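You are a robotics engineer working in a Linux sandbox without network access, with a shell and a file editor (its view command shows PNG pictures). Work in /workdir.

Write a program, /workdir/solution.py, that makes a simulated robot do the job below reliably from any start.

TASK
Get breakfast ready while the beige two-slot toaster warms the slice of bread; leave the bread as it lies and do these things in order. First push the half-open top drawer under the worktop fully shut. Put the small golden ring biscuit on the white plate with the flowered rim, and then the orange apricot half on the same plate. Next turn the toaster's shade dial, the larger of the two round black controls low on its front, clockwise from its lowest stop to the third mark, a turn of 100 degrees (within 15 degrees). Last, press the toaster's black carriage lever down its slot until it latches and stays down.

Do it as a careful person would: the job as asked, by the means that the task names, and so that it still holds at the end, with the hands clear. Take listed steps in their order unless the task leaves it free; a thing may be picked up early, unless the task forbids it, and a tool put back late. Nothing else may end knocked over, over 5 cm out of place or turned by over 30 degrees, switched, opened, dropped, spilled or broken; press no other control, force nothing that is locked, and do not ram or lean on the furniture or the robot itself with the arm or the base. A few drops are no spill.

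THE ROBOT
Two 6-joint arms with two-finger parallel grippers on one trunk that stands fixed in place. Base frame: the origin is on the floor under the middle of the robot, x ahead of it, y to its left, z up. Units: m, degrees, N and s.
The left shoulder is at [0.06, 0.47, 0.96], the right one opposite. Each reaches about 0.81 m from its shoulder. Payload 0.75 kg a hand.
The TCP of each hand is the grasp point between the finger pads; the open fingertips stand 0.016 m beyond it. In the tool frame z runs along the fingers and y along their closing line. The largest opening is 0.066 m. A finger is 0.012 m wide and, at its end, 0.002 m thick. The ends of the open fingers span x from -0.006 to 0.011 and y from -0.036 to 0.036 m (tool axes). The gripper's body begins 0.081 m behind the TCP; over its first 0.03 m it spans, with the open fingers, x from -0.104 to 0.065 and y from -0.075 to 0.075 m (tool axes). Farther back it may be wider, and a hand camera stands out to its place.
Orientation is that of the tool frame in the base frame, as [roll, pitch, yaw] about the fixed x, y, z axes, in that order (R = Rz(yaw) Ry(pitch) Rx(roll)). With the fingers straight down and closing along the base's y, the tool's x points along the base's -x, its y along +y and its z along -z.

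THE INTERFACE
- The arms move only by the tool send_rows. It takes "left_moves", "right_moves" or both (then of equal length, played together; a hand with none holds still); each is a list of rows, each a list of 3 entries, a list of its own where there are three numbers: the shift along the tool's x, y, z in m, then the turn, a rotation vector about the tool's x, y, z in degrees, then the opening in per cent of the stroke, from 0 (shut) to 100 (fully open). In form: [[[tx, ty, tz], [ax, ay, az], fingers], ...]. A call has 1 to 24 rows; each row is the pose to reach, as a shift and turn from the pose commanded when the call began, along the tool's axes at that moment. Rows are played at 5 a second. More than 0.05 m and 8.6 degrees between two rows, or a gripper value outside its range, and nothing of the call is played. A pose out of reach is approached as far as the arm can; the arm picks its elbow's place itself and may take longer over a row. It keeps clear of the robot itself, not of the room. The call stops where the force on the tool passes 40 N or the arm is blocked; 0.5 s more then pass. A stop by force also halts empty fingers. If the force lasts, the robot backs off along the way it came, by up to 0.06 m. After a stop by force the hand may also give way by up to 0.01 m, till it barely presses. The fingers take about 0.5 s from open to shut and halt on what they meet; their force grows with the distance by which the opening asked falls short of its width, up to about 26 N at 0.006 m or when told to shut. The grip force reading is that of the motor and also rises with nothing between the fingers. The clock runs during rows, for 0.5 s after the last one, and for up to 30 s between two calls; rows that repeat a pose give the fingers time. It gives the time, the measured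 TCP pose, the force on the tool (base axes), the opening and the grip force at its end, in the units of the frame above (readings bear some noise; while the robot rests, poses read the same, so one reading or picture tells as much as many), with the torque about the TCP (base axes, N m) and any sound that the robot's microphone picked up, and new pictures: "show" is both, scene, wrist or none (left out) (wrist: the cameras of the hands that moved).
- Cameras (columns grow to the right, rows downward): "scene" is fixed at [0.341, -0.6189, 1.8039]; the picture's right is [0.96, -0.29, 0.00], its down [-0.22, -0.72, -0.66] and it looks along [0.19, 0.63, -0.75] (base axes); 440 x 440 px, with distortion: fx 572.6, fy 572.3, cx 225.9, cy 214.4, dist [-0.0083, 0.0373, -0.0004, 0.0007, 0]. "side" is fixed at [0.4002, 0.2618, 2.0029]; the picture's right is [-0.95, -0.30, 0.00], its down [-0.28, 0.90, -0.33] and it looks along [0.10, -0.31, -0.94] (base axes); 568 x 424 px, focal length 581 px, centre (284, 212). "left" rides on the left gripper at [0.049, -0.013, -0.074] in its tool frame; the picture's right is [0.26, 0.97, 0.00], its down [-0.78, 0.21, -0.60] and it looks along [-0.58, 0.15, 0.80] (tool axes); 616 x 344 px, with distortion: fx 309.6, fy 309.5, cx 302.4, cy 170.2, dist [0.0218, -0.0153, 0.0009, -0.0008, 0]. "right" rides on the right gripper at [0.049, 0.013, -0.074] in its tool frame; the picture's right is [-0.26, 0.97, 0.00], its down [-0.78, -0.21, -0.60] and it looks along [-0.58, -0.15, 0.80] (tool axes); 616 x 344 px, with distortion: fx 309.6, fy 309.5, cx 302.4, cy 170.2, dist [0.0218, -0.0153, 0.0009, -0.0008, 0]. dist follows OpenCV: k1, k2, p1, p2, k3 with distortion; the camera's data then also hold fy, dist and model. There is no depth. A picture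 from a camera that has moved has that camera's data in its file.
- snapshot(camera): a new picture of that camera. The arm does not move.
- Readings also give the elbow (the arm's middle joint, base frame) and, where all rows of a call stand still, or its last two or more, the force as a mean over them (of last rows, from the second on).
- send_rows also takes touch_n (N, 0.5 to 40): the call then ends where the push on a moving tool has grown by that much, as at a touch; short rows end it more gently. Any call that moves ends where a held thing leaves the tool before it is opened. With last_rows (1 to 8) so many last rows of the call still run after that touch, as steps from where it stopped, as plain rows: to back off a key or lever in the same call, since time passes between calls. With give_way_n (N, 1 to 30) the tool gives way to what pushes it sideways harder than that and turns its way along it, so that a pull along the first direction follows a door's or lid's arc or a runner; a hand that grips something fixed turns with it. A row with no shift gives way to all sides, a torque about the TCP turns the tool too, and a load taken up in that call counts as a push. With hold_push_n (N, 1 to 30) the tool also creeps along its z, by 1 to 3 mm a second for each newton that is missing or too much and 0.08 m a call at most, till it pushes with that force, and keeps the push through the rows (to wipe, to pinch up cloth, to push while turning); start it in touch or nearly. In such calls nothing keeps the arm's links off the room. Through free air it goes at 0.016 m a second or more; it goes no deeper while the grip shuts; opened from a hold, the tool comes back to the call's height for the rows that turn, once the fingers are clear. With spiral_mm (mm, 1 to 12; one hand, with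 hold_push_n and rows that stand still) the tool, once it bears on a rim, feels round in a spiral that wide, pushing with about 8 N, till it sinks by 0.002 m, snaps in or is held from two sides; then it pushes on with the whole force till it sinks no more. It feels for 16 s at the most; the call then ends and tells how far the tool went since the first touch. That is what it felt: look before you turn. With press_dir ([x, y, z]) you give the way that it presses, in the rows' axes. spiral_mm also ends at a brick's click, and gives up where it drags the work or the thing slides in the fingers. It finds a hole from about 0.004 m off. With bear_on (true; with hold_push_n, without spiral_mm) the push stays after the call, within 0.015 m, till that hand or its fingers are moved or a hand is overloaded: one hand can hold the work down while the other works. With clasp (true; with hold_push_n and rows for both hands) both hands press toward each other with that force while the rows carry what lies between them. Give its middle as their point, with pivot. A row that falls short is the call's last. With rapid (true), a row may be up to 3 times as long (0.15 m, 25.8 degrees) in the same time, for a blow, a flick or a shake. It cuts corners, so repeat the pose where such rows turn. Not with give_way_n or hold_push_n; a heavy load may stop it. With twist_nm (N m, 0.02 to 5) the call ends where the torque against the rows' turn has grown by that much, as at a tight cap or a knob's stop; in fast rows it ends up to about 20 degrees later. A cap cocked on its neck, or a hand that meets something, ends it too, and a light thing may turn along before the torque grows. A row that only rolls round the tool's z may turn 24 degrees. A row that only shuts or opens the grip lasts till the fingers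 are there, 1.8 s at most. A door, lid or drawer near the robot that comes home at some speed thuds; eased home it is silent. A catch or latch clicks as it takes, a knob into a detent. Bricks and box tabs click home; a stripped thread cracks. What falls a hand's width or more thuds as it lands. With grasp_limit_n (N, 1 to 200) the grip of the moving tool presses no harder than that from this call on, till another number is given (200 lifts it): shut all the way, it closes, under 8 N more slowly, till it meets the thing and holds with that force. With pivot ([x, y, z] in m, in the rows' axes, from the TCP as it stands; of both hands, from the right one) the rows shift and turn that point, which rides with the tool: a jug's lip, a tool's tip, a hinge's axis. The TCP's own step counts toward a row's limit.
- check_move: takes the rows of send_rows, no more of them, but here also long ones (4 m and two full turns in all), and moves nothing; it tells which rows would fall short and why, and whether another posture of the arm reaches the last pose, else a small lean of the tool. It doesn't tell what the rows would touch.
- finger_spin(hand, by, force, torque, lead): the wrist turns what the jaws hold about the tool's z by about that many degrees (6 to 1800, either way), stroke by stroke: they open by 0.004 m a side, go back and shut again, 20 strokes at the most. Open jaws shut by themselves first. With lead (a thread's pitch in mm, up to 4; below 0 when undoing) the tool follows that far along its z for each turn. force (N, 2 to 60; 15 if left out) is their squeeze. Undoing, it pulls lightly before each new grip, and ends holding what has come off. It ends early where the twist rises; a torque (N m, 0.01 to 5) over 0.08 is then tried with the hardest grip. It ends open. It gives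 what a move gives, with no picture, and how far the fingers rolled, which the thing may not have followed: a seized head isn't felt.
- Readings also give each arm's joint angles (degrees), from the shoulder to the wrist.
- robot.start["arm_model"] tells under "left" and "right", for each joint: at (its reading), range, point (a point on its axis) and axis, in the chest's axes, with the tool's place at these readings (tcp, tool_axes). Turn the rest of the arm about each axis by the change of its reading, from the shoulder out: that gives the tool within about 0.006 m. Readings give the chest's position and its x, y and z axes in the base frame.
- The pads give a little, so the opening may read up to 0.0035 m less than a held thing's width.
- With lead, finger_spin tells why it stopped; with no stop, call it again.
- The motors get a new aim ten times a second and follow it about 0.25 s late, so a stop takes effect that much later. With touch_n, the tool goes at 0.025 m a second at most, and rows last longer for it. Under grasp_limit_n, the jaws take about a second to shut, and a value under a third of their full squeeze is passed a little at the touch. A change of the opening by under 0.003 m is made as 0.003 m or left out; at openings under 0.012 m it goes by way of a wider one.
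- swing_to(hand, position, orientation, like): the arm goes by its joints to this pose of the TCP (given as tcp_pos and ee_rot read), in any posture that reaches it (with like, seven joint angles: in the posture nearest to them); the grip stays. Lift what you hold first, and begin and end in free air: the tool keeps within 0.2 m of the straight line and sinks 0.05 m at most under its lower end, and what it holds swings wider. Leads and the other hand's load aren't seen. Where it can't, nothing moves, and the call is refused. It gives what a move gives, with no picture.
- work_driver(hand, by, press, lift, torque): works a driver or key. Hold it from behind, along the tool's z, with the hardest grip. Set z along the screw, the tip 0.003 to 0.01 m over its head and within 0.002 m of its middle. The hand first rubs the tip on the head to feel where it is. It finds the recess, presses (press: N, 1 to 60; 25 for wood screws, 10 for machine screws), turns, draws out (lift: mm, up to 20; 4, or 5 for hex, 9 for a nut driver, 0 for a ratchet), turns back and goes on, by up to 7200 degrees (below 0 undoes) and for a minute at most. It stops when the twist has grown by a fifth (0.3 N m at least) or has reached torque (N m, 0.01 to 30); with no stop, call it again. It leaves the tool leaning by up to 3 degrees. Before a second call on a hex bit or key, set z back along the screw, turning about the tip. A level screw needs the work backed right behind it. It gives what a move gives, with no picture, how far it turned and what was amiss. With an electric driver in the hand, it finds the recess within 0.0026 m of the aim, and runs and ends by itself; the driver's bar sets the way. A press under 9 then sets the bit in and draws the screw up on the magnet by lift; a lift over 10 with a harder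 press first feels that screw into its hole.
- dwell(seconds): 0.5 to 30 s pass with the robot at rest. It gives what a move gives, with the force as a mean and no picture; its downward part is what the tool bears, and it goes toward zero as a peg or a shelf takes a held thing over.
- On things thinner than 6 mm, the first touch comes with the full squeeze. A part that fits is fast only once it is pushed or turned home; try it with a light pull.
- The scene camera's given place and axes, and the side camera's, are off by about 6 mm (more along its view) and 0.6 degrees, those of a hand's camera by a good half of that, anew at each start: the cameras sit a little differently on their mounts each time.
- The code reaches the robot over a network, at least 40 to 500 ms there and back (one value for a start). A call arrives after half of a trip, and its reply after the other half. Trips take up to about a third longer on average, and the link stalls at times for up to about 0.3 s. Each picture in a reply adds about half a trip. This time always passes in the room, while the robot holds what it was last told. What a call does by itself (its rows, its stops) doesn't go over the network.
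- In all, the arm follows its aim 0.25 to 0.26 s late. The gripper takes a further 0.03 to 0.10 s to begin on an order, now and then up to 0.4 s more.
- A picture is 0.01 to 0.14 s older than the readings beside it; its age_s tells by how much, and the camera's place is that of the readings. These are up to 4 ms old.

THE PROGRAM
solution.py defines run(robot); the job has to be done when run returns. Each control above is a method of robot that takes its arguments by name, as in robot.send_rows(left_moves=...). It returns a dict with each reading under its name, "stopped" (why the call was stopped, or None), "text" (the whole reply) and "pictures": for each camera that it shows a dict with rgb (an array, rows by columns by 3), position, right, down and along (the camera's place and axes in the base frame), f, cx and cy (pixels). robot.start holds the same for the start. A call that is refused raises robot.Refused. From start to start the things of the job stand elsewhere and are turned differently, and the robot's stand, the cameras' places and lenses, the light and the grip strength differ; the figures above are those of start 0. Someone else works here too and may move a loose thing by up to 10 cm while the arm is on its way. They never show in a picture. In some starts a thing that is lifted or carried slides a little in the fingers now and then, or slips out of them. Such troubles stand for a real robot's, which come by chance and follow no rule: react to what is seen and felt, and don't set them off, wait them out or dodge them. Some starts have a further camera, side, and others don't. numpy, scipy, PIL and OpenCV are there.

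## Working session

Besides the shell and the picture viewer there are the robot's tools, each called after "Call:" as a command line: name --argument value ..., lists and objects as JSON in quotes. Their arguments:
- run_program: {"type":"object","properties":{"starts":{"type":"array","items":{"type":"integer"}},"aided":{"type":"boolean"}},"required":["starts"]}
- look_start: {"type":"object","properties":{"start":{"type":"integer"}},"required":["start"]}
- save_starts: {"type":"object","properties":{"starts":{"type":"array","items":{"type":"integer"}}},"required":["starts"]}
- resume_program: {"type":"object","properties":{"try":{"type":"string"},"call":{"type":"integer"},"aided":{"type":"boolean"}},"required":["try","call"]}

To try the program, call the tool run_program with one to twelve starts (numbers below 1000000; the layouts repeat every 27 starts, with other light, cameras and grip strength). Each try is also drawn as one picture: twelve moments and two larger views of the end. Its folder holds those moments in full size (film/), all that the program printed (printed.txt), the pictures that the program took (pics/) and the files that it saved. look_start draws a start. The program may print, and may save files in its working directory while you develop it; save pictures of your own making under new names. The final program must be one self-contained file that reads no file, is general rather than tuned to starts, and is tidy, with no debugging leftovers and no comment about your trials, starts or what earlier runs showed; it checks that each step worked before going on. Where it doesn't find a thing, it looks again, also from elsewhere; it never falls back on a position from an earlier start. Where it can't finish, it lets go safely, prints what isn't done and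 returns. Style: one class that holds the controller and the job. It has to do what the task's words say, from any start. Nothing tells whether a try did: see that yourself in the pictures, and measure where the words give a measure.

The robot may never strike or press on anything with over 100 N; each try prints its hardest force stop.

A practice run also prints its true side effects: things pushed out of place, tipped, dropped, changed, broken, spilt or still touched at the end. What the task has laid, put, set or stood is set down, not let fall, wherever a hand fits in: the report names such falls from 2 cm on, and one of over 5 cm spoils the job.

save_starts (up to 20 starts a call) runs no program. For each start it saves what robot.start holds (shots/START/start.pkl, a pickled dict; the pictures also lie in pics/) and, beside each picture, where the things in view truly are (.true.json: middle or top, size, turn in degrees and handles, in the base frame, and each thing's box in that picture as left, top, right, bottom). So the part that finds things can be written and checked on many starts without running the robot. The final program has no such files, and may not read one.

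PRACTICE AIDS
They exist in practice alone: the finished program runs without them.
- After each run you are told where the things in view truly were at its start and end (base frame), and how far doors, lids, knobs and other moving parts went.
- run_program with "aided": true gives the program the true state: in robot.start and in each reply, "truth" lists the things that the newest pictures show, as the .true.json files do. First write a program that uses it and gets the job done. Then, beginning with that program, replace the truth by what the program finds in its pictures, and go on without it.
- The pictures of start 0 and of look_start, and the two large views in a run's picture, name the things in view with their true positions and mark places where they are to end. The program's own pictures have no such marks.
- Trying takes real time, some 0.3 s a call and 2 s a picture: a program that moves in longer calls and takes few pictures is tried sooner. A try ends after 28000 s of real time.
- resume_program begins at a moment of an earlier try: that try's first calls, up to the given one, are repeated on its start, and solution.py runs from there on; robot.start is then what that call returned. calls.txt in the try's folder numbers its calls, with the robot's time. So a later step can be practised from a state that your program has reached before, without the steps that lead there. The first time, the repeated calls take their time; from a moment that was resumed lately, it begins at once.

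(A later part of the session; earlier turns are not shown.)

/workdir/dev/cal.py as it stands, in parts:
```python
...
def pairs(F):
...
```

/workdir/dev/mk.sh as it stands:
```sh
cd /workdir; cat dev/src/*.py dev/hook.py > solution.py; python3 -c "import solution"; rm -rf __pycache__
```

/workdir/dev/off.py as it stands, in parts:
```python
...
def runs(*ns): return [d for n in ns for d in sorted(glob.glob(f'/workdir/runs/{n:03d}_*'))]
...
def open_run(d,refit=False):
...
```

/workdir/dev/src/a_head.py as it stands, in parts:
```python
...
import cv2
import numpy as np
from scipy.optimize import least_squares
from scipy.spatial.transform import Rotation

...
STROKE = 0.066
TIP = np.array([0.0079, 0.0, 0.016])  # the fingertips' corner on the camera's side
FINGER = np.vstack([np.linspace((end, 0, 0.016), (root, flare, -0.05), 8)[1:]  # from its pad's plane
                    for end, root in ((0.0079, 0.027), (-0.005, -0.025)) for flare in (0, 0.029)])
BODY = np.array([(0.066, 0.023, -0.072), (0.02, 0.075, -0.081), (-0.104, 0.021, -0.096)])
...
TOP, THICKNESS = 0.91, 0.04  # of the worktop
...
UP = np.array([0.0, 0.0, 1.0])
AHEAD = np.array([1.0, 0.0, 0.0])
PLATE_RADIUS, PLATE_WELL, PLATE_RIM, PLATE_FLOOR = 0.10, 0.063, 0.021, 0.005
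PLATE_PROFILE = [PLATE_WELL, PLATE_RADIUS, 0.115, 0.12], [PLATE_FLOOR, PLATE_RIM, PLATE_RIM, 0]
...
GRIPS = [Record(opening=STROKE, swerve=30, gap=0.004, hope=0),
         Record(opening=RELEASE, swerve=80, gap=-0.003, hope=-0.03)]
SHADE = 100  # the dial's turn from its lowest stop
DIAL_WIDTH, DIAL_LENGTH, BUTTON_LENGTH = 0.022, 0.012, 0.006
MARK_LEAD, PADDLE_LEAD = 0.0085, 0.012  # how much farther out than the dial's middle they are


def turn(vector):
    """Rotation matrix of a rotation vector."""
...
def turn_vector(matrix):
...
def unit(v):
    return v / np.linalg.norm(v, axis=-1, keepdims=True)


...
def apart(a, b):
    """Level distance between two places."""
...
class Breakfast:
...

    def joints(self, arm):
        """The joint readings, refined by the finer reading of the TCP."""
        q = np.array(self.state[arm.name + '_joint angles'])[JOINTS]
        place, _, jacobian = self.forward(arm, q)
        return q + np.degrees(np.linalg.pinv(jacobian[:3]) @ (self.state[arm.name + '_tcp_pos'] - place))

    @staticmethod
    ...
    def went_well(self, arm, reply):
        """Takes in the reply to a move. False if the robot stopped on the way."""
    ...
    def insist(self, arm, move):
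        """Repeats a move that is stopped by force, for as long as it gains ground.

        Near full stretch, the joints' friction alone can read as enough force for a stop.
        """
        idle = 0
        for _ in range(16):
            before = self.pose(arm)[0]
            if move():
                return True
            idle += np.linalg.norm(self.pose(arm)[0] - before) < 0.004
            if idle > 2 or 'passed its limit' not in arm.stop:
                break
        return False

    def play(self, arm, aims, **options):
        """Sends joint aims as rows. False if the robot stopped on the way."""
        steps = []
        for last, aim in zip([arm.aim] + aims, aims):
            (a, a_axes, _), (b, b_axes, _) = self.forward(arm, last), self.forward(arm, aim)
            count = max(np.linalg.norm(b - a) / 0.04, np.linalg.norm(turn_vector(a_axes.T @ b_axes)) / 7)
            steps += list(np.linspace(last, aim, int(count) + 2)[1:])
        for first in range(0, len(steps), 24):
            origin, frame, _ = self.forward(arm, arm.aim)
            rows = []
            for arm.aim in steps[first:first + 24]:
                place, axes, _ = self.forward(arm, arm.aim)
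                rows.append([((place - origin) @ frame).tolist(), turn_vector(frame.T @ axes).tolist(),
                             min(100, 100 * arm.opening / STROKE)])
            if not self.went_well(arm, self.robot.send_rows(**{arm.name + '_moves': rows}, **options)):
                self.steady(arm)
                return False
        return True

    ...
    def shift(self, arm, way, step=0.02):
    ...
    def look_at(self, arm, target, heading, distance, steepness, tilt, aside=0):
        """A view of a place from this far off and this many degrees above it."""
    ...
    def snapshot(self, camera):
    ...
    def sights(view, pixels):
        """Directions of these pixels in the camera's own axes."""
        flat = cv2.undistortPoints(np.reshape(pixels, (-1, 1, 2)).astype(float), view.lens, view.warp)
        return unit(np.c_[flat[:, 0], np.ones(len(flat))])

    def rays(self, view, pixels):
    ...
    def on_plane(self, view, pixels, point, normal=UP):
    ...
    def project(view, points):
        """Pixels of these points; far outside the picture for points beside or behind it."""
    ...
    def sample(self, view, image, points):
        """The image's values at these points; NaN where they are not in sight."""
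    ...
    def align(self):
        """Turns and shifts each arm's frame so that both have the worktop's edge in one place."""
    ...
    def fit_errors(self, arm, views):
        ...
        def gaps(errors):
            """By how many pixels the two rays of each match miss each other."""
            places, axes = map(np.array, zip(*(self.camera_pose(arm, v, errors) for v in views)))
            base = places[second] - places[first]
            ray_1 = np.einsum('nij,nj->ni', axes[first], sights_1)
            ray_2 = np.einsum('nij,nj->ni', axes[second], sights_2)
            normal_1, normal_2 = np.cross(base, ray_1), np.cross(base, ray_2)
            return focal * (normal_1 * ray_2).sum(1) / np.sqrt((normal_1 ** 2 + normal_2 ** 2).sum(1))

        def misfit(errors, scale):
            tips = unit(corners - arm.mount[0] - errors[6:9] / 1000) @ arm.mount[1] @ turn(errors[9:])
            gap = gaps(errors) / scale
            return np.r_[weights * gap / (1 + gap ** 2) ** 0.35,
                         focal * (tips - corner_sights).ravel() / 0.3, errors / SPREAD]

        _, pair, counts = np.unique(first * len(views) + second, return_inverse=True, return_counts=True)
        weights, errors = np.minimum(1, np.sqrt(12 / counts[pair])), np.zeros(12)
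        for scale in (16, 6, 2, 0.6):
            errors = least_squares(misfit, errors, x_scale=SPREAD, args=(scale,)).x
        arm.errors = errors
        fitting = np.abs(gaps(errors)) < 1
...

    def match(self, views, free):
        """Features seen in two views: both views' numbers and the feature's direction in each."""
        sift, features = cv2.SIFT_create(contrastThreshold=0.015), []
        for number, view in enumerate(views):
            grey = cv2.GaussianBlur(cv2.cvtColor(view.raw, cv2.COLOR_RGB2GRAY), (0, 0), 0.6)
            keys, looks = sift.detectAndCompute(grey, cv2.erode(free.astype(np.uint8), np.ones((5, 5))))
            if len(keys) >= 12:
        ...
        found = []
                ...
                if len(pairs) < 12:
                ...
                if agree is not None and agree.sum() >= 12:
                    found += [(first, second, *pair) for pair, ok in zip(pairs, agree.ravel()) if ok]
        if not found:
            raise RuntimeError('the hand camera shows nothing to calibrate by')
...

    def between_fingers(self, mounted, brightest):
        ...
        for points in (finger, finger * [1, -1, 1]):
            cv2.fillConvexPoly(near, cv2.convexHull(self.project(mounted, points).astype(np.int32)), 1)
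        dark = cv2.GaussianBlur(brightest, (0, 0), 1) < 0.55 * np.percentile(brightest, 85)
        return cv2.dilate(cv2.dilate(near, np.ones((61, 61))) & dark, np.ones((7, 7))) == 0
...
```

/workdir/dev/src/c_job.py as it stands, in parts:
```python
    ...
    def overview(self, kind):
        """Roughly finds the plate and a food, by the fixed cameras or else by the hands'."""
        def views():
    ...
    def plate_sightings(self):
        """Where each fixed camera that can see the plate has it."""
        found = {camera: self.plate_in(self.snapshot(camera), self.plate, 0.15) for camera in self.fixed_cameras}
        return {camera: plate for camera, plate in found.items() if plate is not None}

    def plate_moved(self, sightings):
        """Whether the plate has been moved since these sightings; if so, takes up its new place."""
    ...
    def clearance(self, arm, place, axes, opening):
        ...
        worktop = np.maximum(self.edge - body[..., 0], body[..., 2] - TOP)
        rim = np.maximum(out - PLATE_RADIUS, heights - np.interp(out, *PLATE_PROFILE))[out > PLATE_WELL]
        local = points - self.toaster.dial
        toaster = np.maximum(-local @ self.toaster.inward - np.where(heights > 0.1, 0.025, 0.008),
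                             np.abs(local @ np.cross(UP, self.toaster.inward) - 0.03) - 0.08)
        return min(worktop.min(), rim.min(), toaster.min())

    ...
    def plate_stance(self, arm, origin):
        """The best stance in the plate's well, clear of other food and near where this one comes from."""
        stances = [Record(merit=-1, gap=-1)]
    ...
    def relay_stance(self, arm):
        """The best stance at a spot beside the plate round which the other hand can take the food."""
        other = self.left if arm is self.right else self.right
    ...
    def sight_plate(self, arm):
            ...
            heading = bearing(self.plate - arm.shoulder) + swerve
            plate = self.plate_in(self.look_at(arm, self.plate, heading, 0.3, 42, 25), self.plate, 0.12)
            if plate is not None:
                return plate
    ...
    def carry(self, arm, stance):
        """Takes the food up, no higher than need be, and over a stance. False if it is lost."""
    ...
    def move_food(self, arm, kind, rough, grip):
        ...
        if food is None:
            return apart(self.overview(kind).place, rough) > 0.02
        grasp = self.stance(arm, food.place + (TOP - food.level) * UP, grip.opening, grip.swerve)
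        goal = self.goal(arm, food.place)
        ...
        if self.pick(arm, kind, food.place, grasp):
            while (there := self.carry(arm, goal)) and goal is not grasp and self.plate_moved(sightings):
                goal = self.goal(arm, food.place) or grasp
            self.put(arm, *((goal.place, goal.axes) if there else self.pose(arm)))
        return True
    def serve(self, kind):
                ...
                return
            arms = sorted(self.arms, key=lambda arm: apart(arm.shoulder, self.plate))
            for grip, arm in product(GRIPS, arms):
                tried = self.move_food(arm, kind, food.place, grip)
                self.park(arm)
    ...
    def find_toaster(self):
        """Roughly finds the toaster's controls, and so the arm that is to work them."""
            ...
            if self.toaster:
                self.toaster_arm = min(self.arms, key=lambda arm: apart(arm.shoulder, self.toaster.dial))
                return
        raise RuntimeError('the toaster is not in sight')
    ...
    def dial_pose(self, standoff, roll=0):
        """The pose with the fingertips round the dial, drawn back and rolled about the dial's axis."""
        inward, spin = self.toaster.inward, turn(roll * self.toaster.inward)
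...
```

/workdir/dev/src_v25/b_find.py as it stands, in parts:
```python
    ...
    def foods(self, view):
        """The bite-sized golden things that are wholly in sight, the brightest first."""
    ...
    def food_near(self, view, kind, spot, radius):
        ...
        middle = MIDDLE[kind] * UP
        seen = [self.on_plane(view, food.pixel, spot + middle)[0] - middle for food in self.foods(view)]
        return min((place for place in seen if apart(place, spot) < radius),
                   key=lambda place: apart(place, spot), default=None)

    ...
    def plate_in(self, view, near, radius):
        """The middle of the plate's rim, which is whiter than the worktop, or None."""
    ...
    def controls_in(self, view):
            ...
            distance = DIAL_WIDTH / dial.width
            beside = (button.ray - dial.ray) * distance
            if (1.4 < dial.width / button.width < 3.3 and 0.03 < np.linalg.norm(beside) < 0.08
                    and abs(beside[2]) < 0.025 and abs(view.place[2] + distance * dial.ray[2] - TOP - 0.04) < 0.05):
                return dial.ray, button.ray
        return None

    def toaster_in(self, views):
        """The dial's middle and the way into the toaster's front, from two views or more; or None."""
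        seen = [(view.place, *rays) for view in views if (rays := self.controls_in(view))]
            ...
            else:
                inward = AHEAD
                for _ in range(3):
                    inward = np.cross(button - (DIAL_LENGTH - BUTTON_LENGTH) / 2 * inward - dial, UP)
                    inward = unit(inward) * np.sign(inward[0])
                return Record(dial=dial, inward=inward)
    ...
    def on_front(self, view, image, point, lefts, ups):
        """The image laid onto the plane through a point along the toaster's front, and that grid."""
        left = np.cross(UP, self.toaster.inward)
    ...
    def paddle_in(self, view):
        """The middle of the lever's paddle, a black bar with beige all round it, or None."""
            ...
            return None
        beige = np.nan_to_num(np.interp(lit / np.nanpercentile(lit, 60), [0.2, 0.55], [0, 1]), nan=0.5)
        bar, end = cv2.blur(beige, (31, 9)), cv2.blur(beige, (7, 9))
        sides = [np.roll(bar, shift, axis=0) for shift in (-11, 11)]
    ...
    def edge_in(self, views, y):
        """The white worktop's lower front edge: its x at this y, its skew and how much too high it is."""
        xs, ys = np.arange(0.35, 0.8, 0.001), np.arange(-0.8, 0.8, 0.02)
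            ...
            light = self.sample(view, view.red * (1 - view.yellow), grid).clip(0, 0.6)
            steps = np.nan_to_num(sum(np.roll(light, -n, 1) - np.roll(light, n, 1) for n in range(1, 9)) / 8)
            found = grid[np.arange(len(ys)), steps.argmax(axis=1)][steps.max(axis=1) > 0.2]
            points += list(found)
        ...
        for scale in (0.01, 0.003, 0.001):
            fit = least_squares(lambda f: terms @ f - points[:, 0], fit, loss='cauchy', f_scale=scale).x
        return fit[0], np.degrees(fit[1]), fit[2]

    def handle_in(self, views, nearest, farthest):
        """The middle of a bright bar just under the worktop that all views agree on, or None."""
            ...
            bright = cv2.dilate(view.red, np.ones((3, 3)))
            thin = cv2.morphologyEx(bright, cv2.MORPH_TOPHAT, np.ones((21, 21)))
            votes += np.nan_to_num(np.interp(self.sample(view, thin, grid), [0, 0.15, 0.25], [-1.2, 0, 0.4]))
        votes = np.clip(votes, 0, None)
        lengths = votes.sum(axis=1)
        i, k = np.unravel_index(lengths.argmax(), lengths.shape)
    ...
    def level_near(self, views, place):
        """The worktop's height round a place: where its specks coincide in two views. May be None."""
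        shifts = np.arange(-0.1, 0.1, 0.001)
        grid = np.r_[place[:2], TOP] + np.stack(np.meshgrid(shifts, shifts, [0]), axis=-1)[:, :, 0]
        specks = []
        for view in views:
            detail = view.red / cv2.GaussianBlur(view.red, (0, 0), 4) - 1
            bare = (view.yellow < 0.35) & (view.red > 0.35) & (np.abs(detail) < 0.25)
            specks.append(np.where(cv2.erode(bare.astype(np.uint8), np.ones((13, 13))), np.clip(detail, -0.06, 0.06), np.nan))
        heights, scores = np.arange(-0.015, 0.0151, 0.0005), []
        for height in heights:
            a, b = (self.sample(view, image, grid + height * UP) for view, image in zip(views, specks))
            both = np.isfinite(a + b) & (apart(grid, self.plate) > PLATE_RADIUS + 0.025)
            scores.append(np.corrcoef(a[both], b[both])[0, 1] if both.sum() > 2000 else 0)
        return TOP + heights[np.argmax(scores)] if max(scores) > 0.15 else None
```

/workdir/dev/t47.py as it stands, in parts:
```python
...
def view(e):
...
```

```bash
cd /workdir/dev; python3 - <<'EOF'
def sub(f,a,b):
    t=open(f).read(); assert t.count(a)==1,(f,a,t.count(a)); open(f,'w').write(t.replace(a,b))
A,B,C='src/a_head.py','src/b_find.py','src/c_job.py'
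sub(C,'''            return apart(self.overview(kind).place, rough) > 0.02
''','''            return False
''')
# ---- head
sub(A,'''FINGER = np.vstack([np.linspace((end, 0, 0.016), (root, flare, -0.05), 8)[1:]  # from its pad's plane
''','''# Points along a finger's edges, with y counted from its pad, and corners of the gripper's body.
FINGER = np.vstack([np.linspace((end, 0, 0.016), (root, flare, -0.05), 8)[1:]
''')
sub(A,'''        return q + np.degrees(np.linalg.pinv(jacobian[:3]) @ (self.state[arm.name + '_tcp_pos'] - place))
''','''        miss = self.state[arm.name + '_tcp_pos'] - place
        return q + np.degrees(np.linalg.pinv(jacobian[:3]) @ miss)
''')
sub(A,'''            count = max(np.linalg.norm(b - a) / 0.04, np.linalg.norm(turn_vector(a_axes.T @ b_axes)) / 7)
''','''            count = max(norm(b - a) / 0.04, norm(turn_vector(a_axes.T @ b_axes)) / 7)
''')
sub(A,'''                rows.append([((place - origin) @ frame).tolist(), turn_vector(frame.T @ axes).tolist(),
                             min(100, 100 * arm.opening / STROKE)])
            if not self.went_well(arm, self.robot.send_rows(**{arm.name + '_moves': rows}, **options)):
''','''                shift, spin = (place - origin) @ frame, turn_vector(frame.T @ axes)
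                rows.append([shift.tolist(), spin.tolist(), min(100, 100 * arm.opening / STROKE)])
            reply = self.robot.send_rows(**{arm.name + '_moves': rows}, **options)
            if not self.went_well(arm, reply):
''')
sub(A,'''        flat = cv2.undistortPoints(np.reshape(pixels, (-1, 1, 2)).astype(float), view.lens, view.warp)
        return unit(np.c_[flat[:, 0], np.ones(len(flat))])
''','''        pixels = np.reshape(pixels, (-1, 1, 2)).astype(float)
        flat = cv2.undistortPoints(pixels, view.lens, view.warp)[:, 0]
        return unit(np.c_[flat, np.ones(len(flat))])
''')
sub(A,'''            return focal * (normal_1 * ray_2).sum(1) / np.sqrt((normal_1 ** 2 + normal_2 ** 2).sum(1))
''','''            return focal * (normal_1 * ray_2).sum(1) / norm(np.c_[normal_1, normal_2], axis=1)
''')
sub(A,'''            tips = unit(corners - arm.mount[0] - errors[6:9] / 1000) @ arm.mount[1] @ turn(errors[9:])
            gap = gaps(errors) / scale
''','''            camera, axes = arm.mount[0] + errors[6:9] / 1000, arm.mount[1] @ turn(errors[9:])
            tips, gap = unit(corners - camera) @ axes, gaps(errors) / scale
''')
sub(A,'''        _, pair, counts = np.unique(first * len(views) + second, return_inverse=True, return_counts=True)
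        weights, errors = np.minimum(1, np.sqrt(12 / counts[pair])), np.zeros(12)
''','''        pair = first * len(views) + second
        weights, errors = np.minimum(1, np.sqrt(12 / np.bincount(pair)[pair])), np.zeros(12)
''')
sub(A,'''        sift, features = cv2.SIFT_create(contrastThreshold=0.015), []
''','''        sift, features = cv2.SIFT_create(contrastThreshold=0.015), []
        free = cv2.erode(free.astype(np.uint8), np.ones((5, 5)))
''')
sub(A,'''sift.detectAndCompute(grey, cv2.erode(free.astype(np.uint8), np.ones((5, 5))))''','''sift.detectAndCompute(grey, free)''')
sub(A,'''                    found += [(first, second, *pair) for pair, ok in zip(pairs, agree.ravel()) if ok]
''','''                    found += [(first, second, *pairs[k]) for k in np.flatnonzero(agree)]
''')
sub(A,'''            cv2.fillConvexPoly(near, cv2.convexHull(self.project(mounted, points).astype(np.int32)), 1)
''','''            hull = cv2.convexHull(self.project(mounted, points).astype(np.int32))
            cv2.fillConvexPoly(near, hull, 1)
''')
# ---- find
sub(B,'''        seen = [self.on_plane(view, food.pixel, spot + middle)[0] - middle for food in self.foods(view)]
''','''        seen = [self.on_plane(view, food.pixel, spot + middle)[0] - middle
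                for food in self.foods(view)]
''')
sub(B,'''            beside = (button.ray - dial.ray) * distance
            if (1.4 < dial.width / button.width < 3.3 and 0.03 < np.linalg.norm(beside) < 0.08
                    and abs(beside[2]) < 0.025 and abs(view.place[2] + distance * dial.ray[2] - TOP - 0.04) < 0.05):
''','''            beside = (button.ray - dial.ray) * distance
            height = view.place[2] + distance * dial.ray[2] - TOP
            if (1.4 < dial.width / button.width < 3.3 and 0.03 < norm(beside) < 0.08
                    and abs(beside[2]) < 0.025 and -0.01 < height < 0.09):
''')
sub(B,'''"""The dial's middle and the way into the toaster's front, from two views or more; or None."""''','''"""The dial's middle and the way into the toaster's front, from several views; or None."""''')
sub(B,'''                inward = AHEAD
                for _ in range(3):
                    inward = np.cross(button - (DIAL_LENGTH - BUTTON_LENGTH) / 2 * inward - dial, UP)
''','''                inward = AHEAD
                for _ in range(3):
                    inward = np.cross(button - BUTTON_SETBACK * inward - dial, UP)
''')
sub(A,'''DIAL_WIDTH, DIAL_LENGTH, BUTTON_LENGTH = 0.022, 0.012, 0.006
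MARK_LEAD, PADDLE_LEAD = 0.0085, 0.012  # how much farther out than the dial's middle they are
''','''DIAL_WIDTH = 0.022
# How far the dial's mark and the lever's paddle stand before the dial's middle, the button behind.
MARK_LEAD, PADDLE_LEAD, BUTTON_SETBACK = 0.0085, 0.012, 0.003
''')
sub(B,'''"""The image laid onto the plane through a point along the toaster's front, and that grid."""''','''"""The image laid onto a grid round a point, along the toaster's front; and that grid."""''')
sub(B,'''        beige = np.nan_to_num(np.interp(lit / np.nanpercentile(lit, 60), [0.2, 0.55], [0, 1]), nan=0.5)
''','''        lit /= np.nanpercentile(lit, 60)
        beige = np.nan_to_num(np.interp(lit, [0.2, 0.55], [0, 1]), nan=0.5)
''')
sub(B,'''"""The white worktop's lower front edge: its x at this y, its skew and how much too high it is."""''','''"""The worktop's lower front edge: its x at this y, its skew and how much too high it is."""''')
sub(B,'''            steps = np.nan_to_num(sum(np.roll(light, -n, 1) - np.roll(light, n, 1) for n in range(1, 9)) / 8)
''','''            steps = [np.roll(light, -n, 1) - np.roll(light, n, 1) for n in range(1, 9)]
            steps = np.nan_to_num(np.mean(steps, axis=0))
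''')
sub(B,'''            fit = least_squares(lambda f: terms @ f - points[:, 0], fit, loss='cauchy', f_scale=scale).x
''','''            fit = least_squares(lambda guess: terms @ guess - points[:, 0], fit,
                                loss='cauchy', f_scale=scale).x
''')
sub(B,'''            thin = cv2.morphologyEx(bright, cv2.MORPH_TOPHAT, np.ones((21, 21)))
            votes += np.nan_to_num(np.interp(self.sample(view, thin, grid), [0, 0.15, 0.25], [-1.2, 0, 0.4]))
''','''            thin = cv2.morphologyEx(bright, cv2.MORPH_TOPHAT, np.ones((21, 21)))
            vote = np.interp(self.sample(view, thin, grid), [0, 0.15, 0.25], [-1.2, 0, 0.4])
            votes += np.nan_to_num(vote)
''')
sub(B,'''"""The worktop's height round a place: where its specks coincide in two views. May be None."""''','''"""The worktop's height round a place, at which its specks agree in two views; or None."""''')
sub(B,'''        grid = np.r_[place[:2], TOP] + np.stack(np.meshgrid(shifts, shifts, [0]), axis=-1)[:, :, 0]
        specks = []
''','''        grid = np.r_[place[:2], TOP] + np.stack(np.meshgrid(shifts, shifts, [0]), axis=-1)[:, :, 0]
        off_plate, specks = apart(grid, self.plate) > PLATE_RADIUS + 0.025, []
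''')
sub(B,'''            specks.append(np.where(cv2.erode(bare.astype(np.uint8), np.ones((13, 13))), np.clip(detail, -0.06, 0.06), np.nan))
''','''            bare = cv2.erode(bare.astype(np.uint8), np.ones((13, 13)))
            specks.append((view, np.where(bare, np.clip(detail, -0.06, 0.06), np.nan)))
''')
sub(B,'''            a, b = (self.sample(view, image, grid + height * UP) for view, image in zip(views, specks))
            both = np.isfinite(a + b) & (apart(grid, self.plate) > PLATE_RADIUS + 0.025)
''','''            a, b = (self.sample(view, image, grid + height * UP) for view, image in specks)
            both = np.isfinite(a + b) & off_plate
''')
# ---- job
sub(C,'''        found = {camera: self.plate_in(self.snapshot(camera), self.plate, 0.15) for camera in self.fixed_cameras}
        return {camera: plate for camera, plate in found.items() if plate is not None}
''','''        return {camera: plate for camera in self.fixed_cameras
                if (plate := self.plate_in(self.snapshot(camera), self.plate, 0.15)) is not None}
''')
sub(C,'''        rim = np.maximum(out - PLATE_RADIUS, heights - np.interp(out, *PLATE_PROFILE))[out > PLATE_WELL]
''','''        rim = np.maximum(out - PLATE_RADIUS, heights - np.interp(out, *PLATE_PROFILE))
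''')
sub(C,'''min(worktop.min(), rim.min(), toaster.min())''','''min(worktop.min(), rim[out > PLATE_WELL].min(), toaster.min())''')
sub(C,'''"""The best stance in the plate's well, clear of other food and near where this one comes from."""''','''"""The best stance in the plate's well, clear of other food and near this one's origin."""''')
sub(C,'''"""The best stance at a spot beside the plate round which the other hand can take the food."""''','''"""The best stance beside the plate from where the other hand can take the food on."""''')
sub(C,'''            plate = self.plate_in(self.look_at(arm, self.plate, heading, 0.3, 42, 25), self.plate, 0.12)
''','''            view = self.look_at(arm, self.plate, heading, 0.3, 42, 25)
            plate = self.plate_in(view, self.plate, 0.12)
''')
sub(C,'''            while (there := self.carry(arm, goal)) and goal is not grasp and self.plate_moved(sightings):
                goal = self.goal(arm, food.place) or grasp
''','''            there = self.carry(arm, goal)
            while there and goal is not grasp and self.plate_moved(sightings):
                goal = self.goal(arm, food.place) or grasp
                there = self.carry(arm, goal)
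''')
sub(C,'''                self.toaster_arm = min(self.arms, key=lambda arm: apart(arm.shoulder, self.toaster.dial))
''','''                self.toaster_arm = self.arms_near(self.toaster.dial)[0]
''')
sub(C,'''            arms = sorted(self.arms, key=lambda arm: apart(arm.shoulder, self.plate))
            for grip, arm in product(GRIPS, arms):
''','''            for grip, arm in product(GRIPS, self.arms_near(self.plate)):
''')
sub(A,'''    def joints(self, arm):
''','''    def arms_near(self, place):
        """Both arms, the one nearer to this place first."""
        return sorted(self.arms, key=lambda arm: apart(arm.shoulder, place))

    def joints(self, arm):
''')
sub(C,'''"""The pose with the fingertips round the dial, drawn back and rolled about the dial's axis."""''','''"""The pose with the fingertips round the dial, drawn back and rolled about its axis."""''')
sub(A,'import numpy as np\n','import numpy as np\nfrom numpy.linalg import norm\n')
for f in A,B,C:
    t=open(f).read().replace('np.linalg.norm','norm'); open(f,'w').write(t)
EOF
awk 'length>100{print FILENAME":"FNR": "$0}' src/*.py; cat src/*.py > /tmp/s.py; python3 -m pyflakes /tmp/s.py 2>&1 | head; python3 -m pycodestyle --max-line-length=100 /tmp/s.py 2>&1 | head; cd /tmp && python3 -c "import s"
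```

```text
python3.13: No module named pyflakes
python3.13: No module named pycodestyle
```

```bash
cd /workdir/dev; sh mk.sh; cat off.py | head -60; cat t52.py; cat t50.py
```

```text
import sys,glob,pickle,os,types,time,numpy as np,cv2
sys.path.insert(0,'/workdir/dev')
np.set_printoptions(suppress=True,linewidth=200)
S=types.ModuleType('S'); src=''.join(open(f).read() for f in sorted(glob.glob('/workdir/dev/src/*.py'))); exec(compile(src,'src','exec'),S.__dict__)
class Fake:
    Refused=Exception
    def __init__(s,L): s.L=L; s.start=L[0][2]; s.i=0
    def snapshot(s,camera): return s.L[s.i][2]
    def dwell(s,seconds): return s.job.state
def runs(*ns): return [d for n in ns for d in sorted(glob.glob(f'/workdir/runs/{n:03d}_*'))]
def mounted(a,v): return S.Record(**{**vars(v),'place':a.mount[0],'axes':a.mount[1]})
def open_run(d,refit=False):
    L=pickle.load(open(d+'/log.pkl','rb')); F=Fake(L); j=F.job=S.Breakfast(F); V={'left':[],'right':[],'fixed':[]}
    for i,(name,kw,rep,info) in enumerate(L):
        F.i=i
        if name=='snapshot':
            c=kw['camera']
            v=j.look(getattr(j,c)) if c in V else j.snapshot(c); v.i=i; v.tags=info[0]; v.truth={t['name']:t for t in rep.get('truth',[])}; V[c if c in V else 'fixed'].append(v)
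        elif 'left_joint angles' in rep: j.state=rep
    for a in j.arms:
        sv=[v for v in V[a.name] if 'calibrate' in v.tags]
        if not sv: continue
        if refit: a.ok=j.fit_errors(a,sv)
        else:
            a.errors=L[-1][3][1][a.name][0]; a.base=(L[-1][3][1][a.name]+(np.zeros(3),))[2]
            a.free=j.between_fingers(mounted(a,sv[0]),np.max([v.raw.max(axis=2) for v in sv],axis=0))
        a.survey=a.views=sv
        for v in V[a.name]: v.place,v.axes=j.camera_pose(a,v,a.errors); v.free=a.free
    T={t['name']:t for t in L[0][2].get('truth',[])}
    return j,V,T,L
from off import *
import collections
R=collections.defaultdict(list)
for d in runs(*map(int,sys.argv[1:])):
    j,V,T,L=open_run(d); j.plate=np.array([t for _,_,rep,_ in L for t in rep.get('truth',[]) if t['name']=='floral plate'][0]['centre'])
    for a in j.arms:
        vs=[v for v in V[a.name] if 'sight_food' in v.tags]
        for views in zip(vs[::2],vs[1::2]):
            for kind in S.MIDDLE:
                tr=[t for t in L[views[1].i][2]['truth'] if t['name']==kind and t['centre'][2]>.9]
                if not tr: continue
                c=np.array(tr[0]['centre'])
                if np.linalg.norm(c-views[1].place)>.25: continue
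                lv=j.level_near(views,c); spot=np.r_[c[:2],lv or S.TOP]
                pl=[j.food_near(v,kind,spot,.05) for v in views]
                if any(p is None for p in pl): R[kind,'one'].append([sum(p is None for p in pl)]); continue
                cams=np.array([v.place for v in views]); m,miss=S.crossing(cams,S.unit(np.array(pl)+S.MIDDLE[kind]*S.UP-cams))
                el=m[2]-S.MIDDLE[kind]-spot[2]; te=c[2]-S.MIDDLE[kind]-S.TOP
                if te>.002 or abs(el)>.004 or lv is None: print(d[-8:],kind,lv,'elev %.1f true %.1f miss %.1f'%(el*1e3,te*1e3,miss.max()*1e3),((m-c)*1e3).round(1))
                else: R[kind,a.name].append([el*1e3,miss.max()*1e3,(spot[2]-S.TOP)*1e3])
for k,v in R.items(): v=np.array(v); print(k,len(v),v.mean(0).round(1),v.std(0).round(1),v.min(0).round(1),v.max(0).round(1))
from off import *
for d in runs(*map(int,sys.argv[1:])):
    j,V,T,L=open_run(d); o=[d[-8:]]
    a=j.right
    vs=[v for v in V['right'] if 'calibrate' in v.tags]; v2=vs+[v for v in V['right'] if 'shut_drawer' in v.tags]
    for x in (vs,v2):
        n=sum(j.controls_in(v) is not None for v in x); t=j.toaster_in(x); o+=[n,None if t is None else ((t.dial-[.692,-.15,.948])*1e3).round(),None if t is None else round(S.bearing(t.inward))]
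    o+=[sum(j.controls_in(v) is not None for v in V['left'])]
    print(*o)
```

```bash
cd /workdir/dev; python3 t50.py 23 24; python3 - <<'EOF'
from off import *
d=runs(23)[0]
j,V,T,L=open_run(d); e0=[a.errors.copy() for a in j.arms]
j,V,T,L=open_run(d,refit=True)
for a,e in zip(j.arms,e0): print(a.ok,(a.errors-e).round(3))
j.align(); print(j.edge,[a.base for a in j.arms])
j.find_toaster(); print(j.toaster,j.toaster_arm.name)
print(j.handle_in(j.right.views,j.edge-.25,j.edge-.015))
vs=[v for v in V['right'] if 'sight_paddle' in v.tags]; print([j.paddle_in(v) for v in vs])
j.plate=np.array([.66,.1,.93]); vs=[v for v in V['left'] if 'sight_food' in v.tags]; print(j.level_near(vs[:2],np.array([.68,.27,.91])))
EOF
grep "level_near\|paddle_in\|handle_in" /workdir/runs/023_start27/out.txt
```

```text
_start27 3 [-1.  1.  2.] 1 5 [-0.  1.  2.] 1 3
_start28 3 [  4. -50.  -1.] 0 11 [  4. -50.  -1.] 0 0
_start29 3 [-2.  1. -0.] 0 5 [-2.  1. -0.] 0 3
_start30 3 [ 4.  1. -3.] 1 5 [ 4.  1. -3.] 0 3
_start31 3 [ 0. -1. -1.] 0 5 [ 0. -1. -1.] 0 3
_start32 2 [ 1.  1. -2.] 0 4 [ 1.  1. -1.] 0 4
_start33 2 [-0.  0. -1.] 0 4 [-0.  0. -1.] 0 3
_start34 2 [-2. -0. -5.] 0 4 [-2. -0. -4.] 0 3
_start35 2 [ -3. -50.  -1.] 0 2 [ -3. -50.  -1.] 0 0
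_start36 3 [ 3.  1. -1.] 0 5 [ 3.  1. -1.] 0 3
_start37 3 [ 3.  1. -0.] 1 5 [ 4.  1. -0.] 1 3
_start38 3 [5. 2. 0.] 1 5 [5. 2. 0.] 1 5
_start28 3 [  5. -49.  -1.] 1 5 [  5. -49.  -1.] 1 0
_start35 2 [ -4. -49.  -1.] 0 4 [ -3. -49.  -2.] 1 0
_start39 3 [ 4.  0. -0.] 0 5 [4. 0. 0.] 0 0
_start40 3 [1. 2. 2.] 1 5 [0. 1. 2.] 1 0
_start41 3 [ 1. -1. -1.] 0 5 [ 0. -1. -1.] 0 8
_start42 3 [-1.  0.  0.] 0 5 [-1.  0.  0.] 0 2
_start43 3 [7. 1. 0.] 1 5 [7. 1. 0.] 1 8
_start44 3 [-1.  1. -0.] 0 5 [-0.  1. -1.] 0 0
_start45 3 [ 3. -1. -1.] 0 5 [ 3. -1. -1.] 0 3
_start46 3 [ 5.  2. -0.] 0 5 [ 5.  2. -0.] 0 0
True [ 0.017  0.     0.    -0.    -0.     0.    -0.     0.    -0.     0.     0.     0.   ]
True [-1.38  0.    0.   -0.   -0.    0.   -0.    0.    0.    0.   -0.    0.  ]
0.5748377209350712 [array([ 0.00755277,  0.        , -0.00401304]), array([-0.00755277,  0.        , -0.00714895])]
namespace(dial=array([ 0.69148606, -0.14929678,  0.94972096]), inward=array([ 0.99995782,  0.0091843 , -0.        ])) right
[ 0.49583772 -0.205       0.783     ]
[array([ 0.67935799, -0.13540758,  1.07372096]), array([ 0.67935799, -0.13540758,  1.00572096])]
0.9155000000000001
   # handle_in [ 0.4958 -0.205   0.783 ]
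   # handle_in [ 0.5748 -0.215   0.801 ]
   # level_near 0.912
   # level_near 0.9105
   # paddle_in [ 0.6798 -0.1196  1.0683]
   # paddle_in [ 0.679  -0.1197  0.9947]
```

```bash
cd /workdir/dev; sed -i '/job.set_dial=job.press_lever=lambda:None/d' exp_slip.py; cat src/*.py hook.py exp_slip.py > ../solution.py; cd ..; python3 -c "import solution"; rm -rf __pycache__
```

```text
(no output)
```

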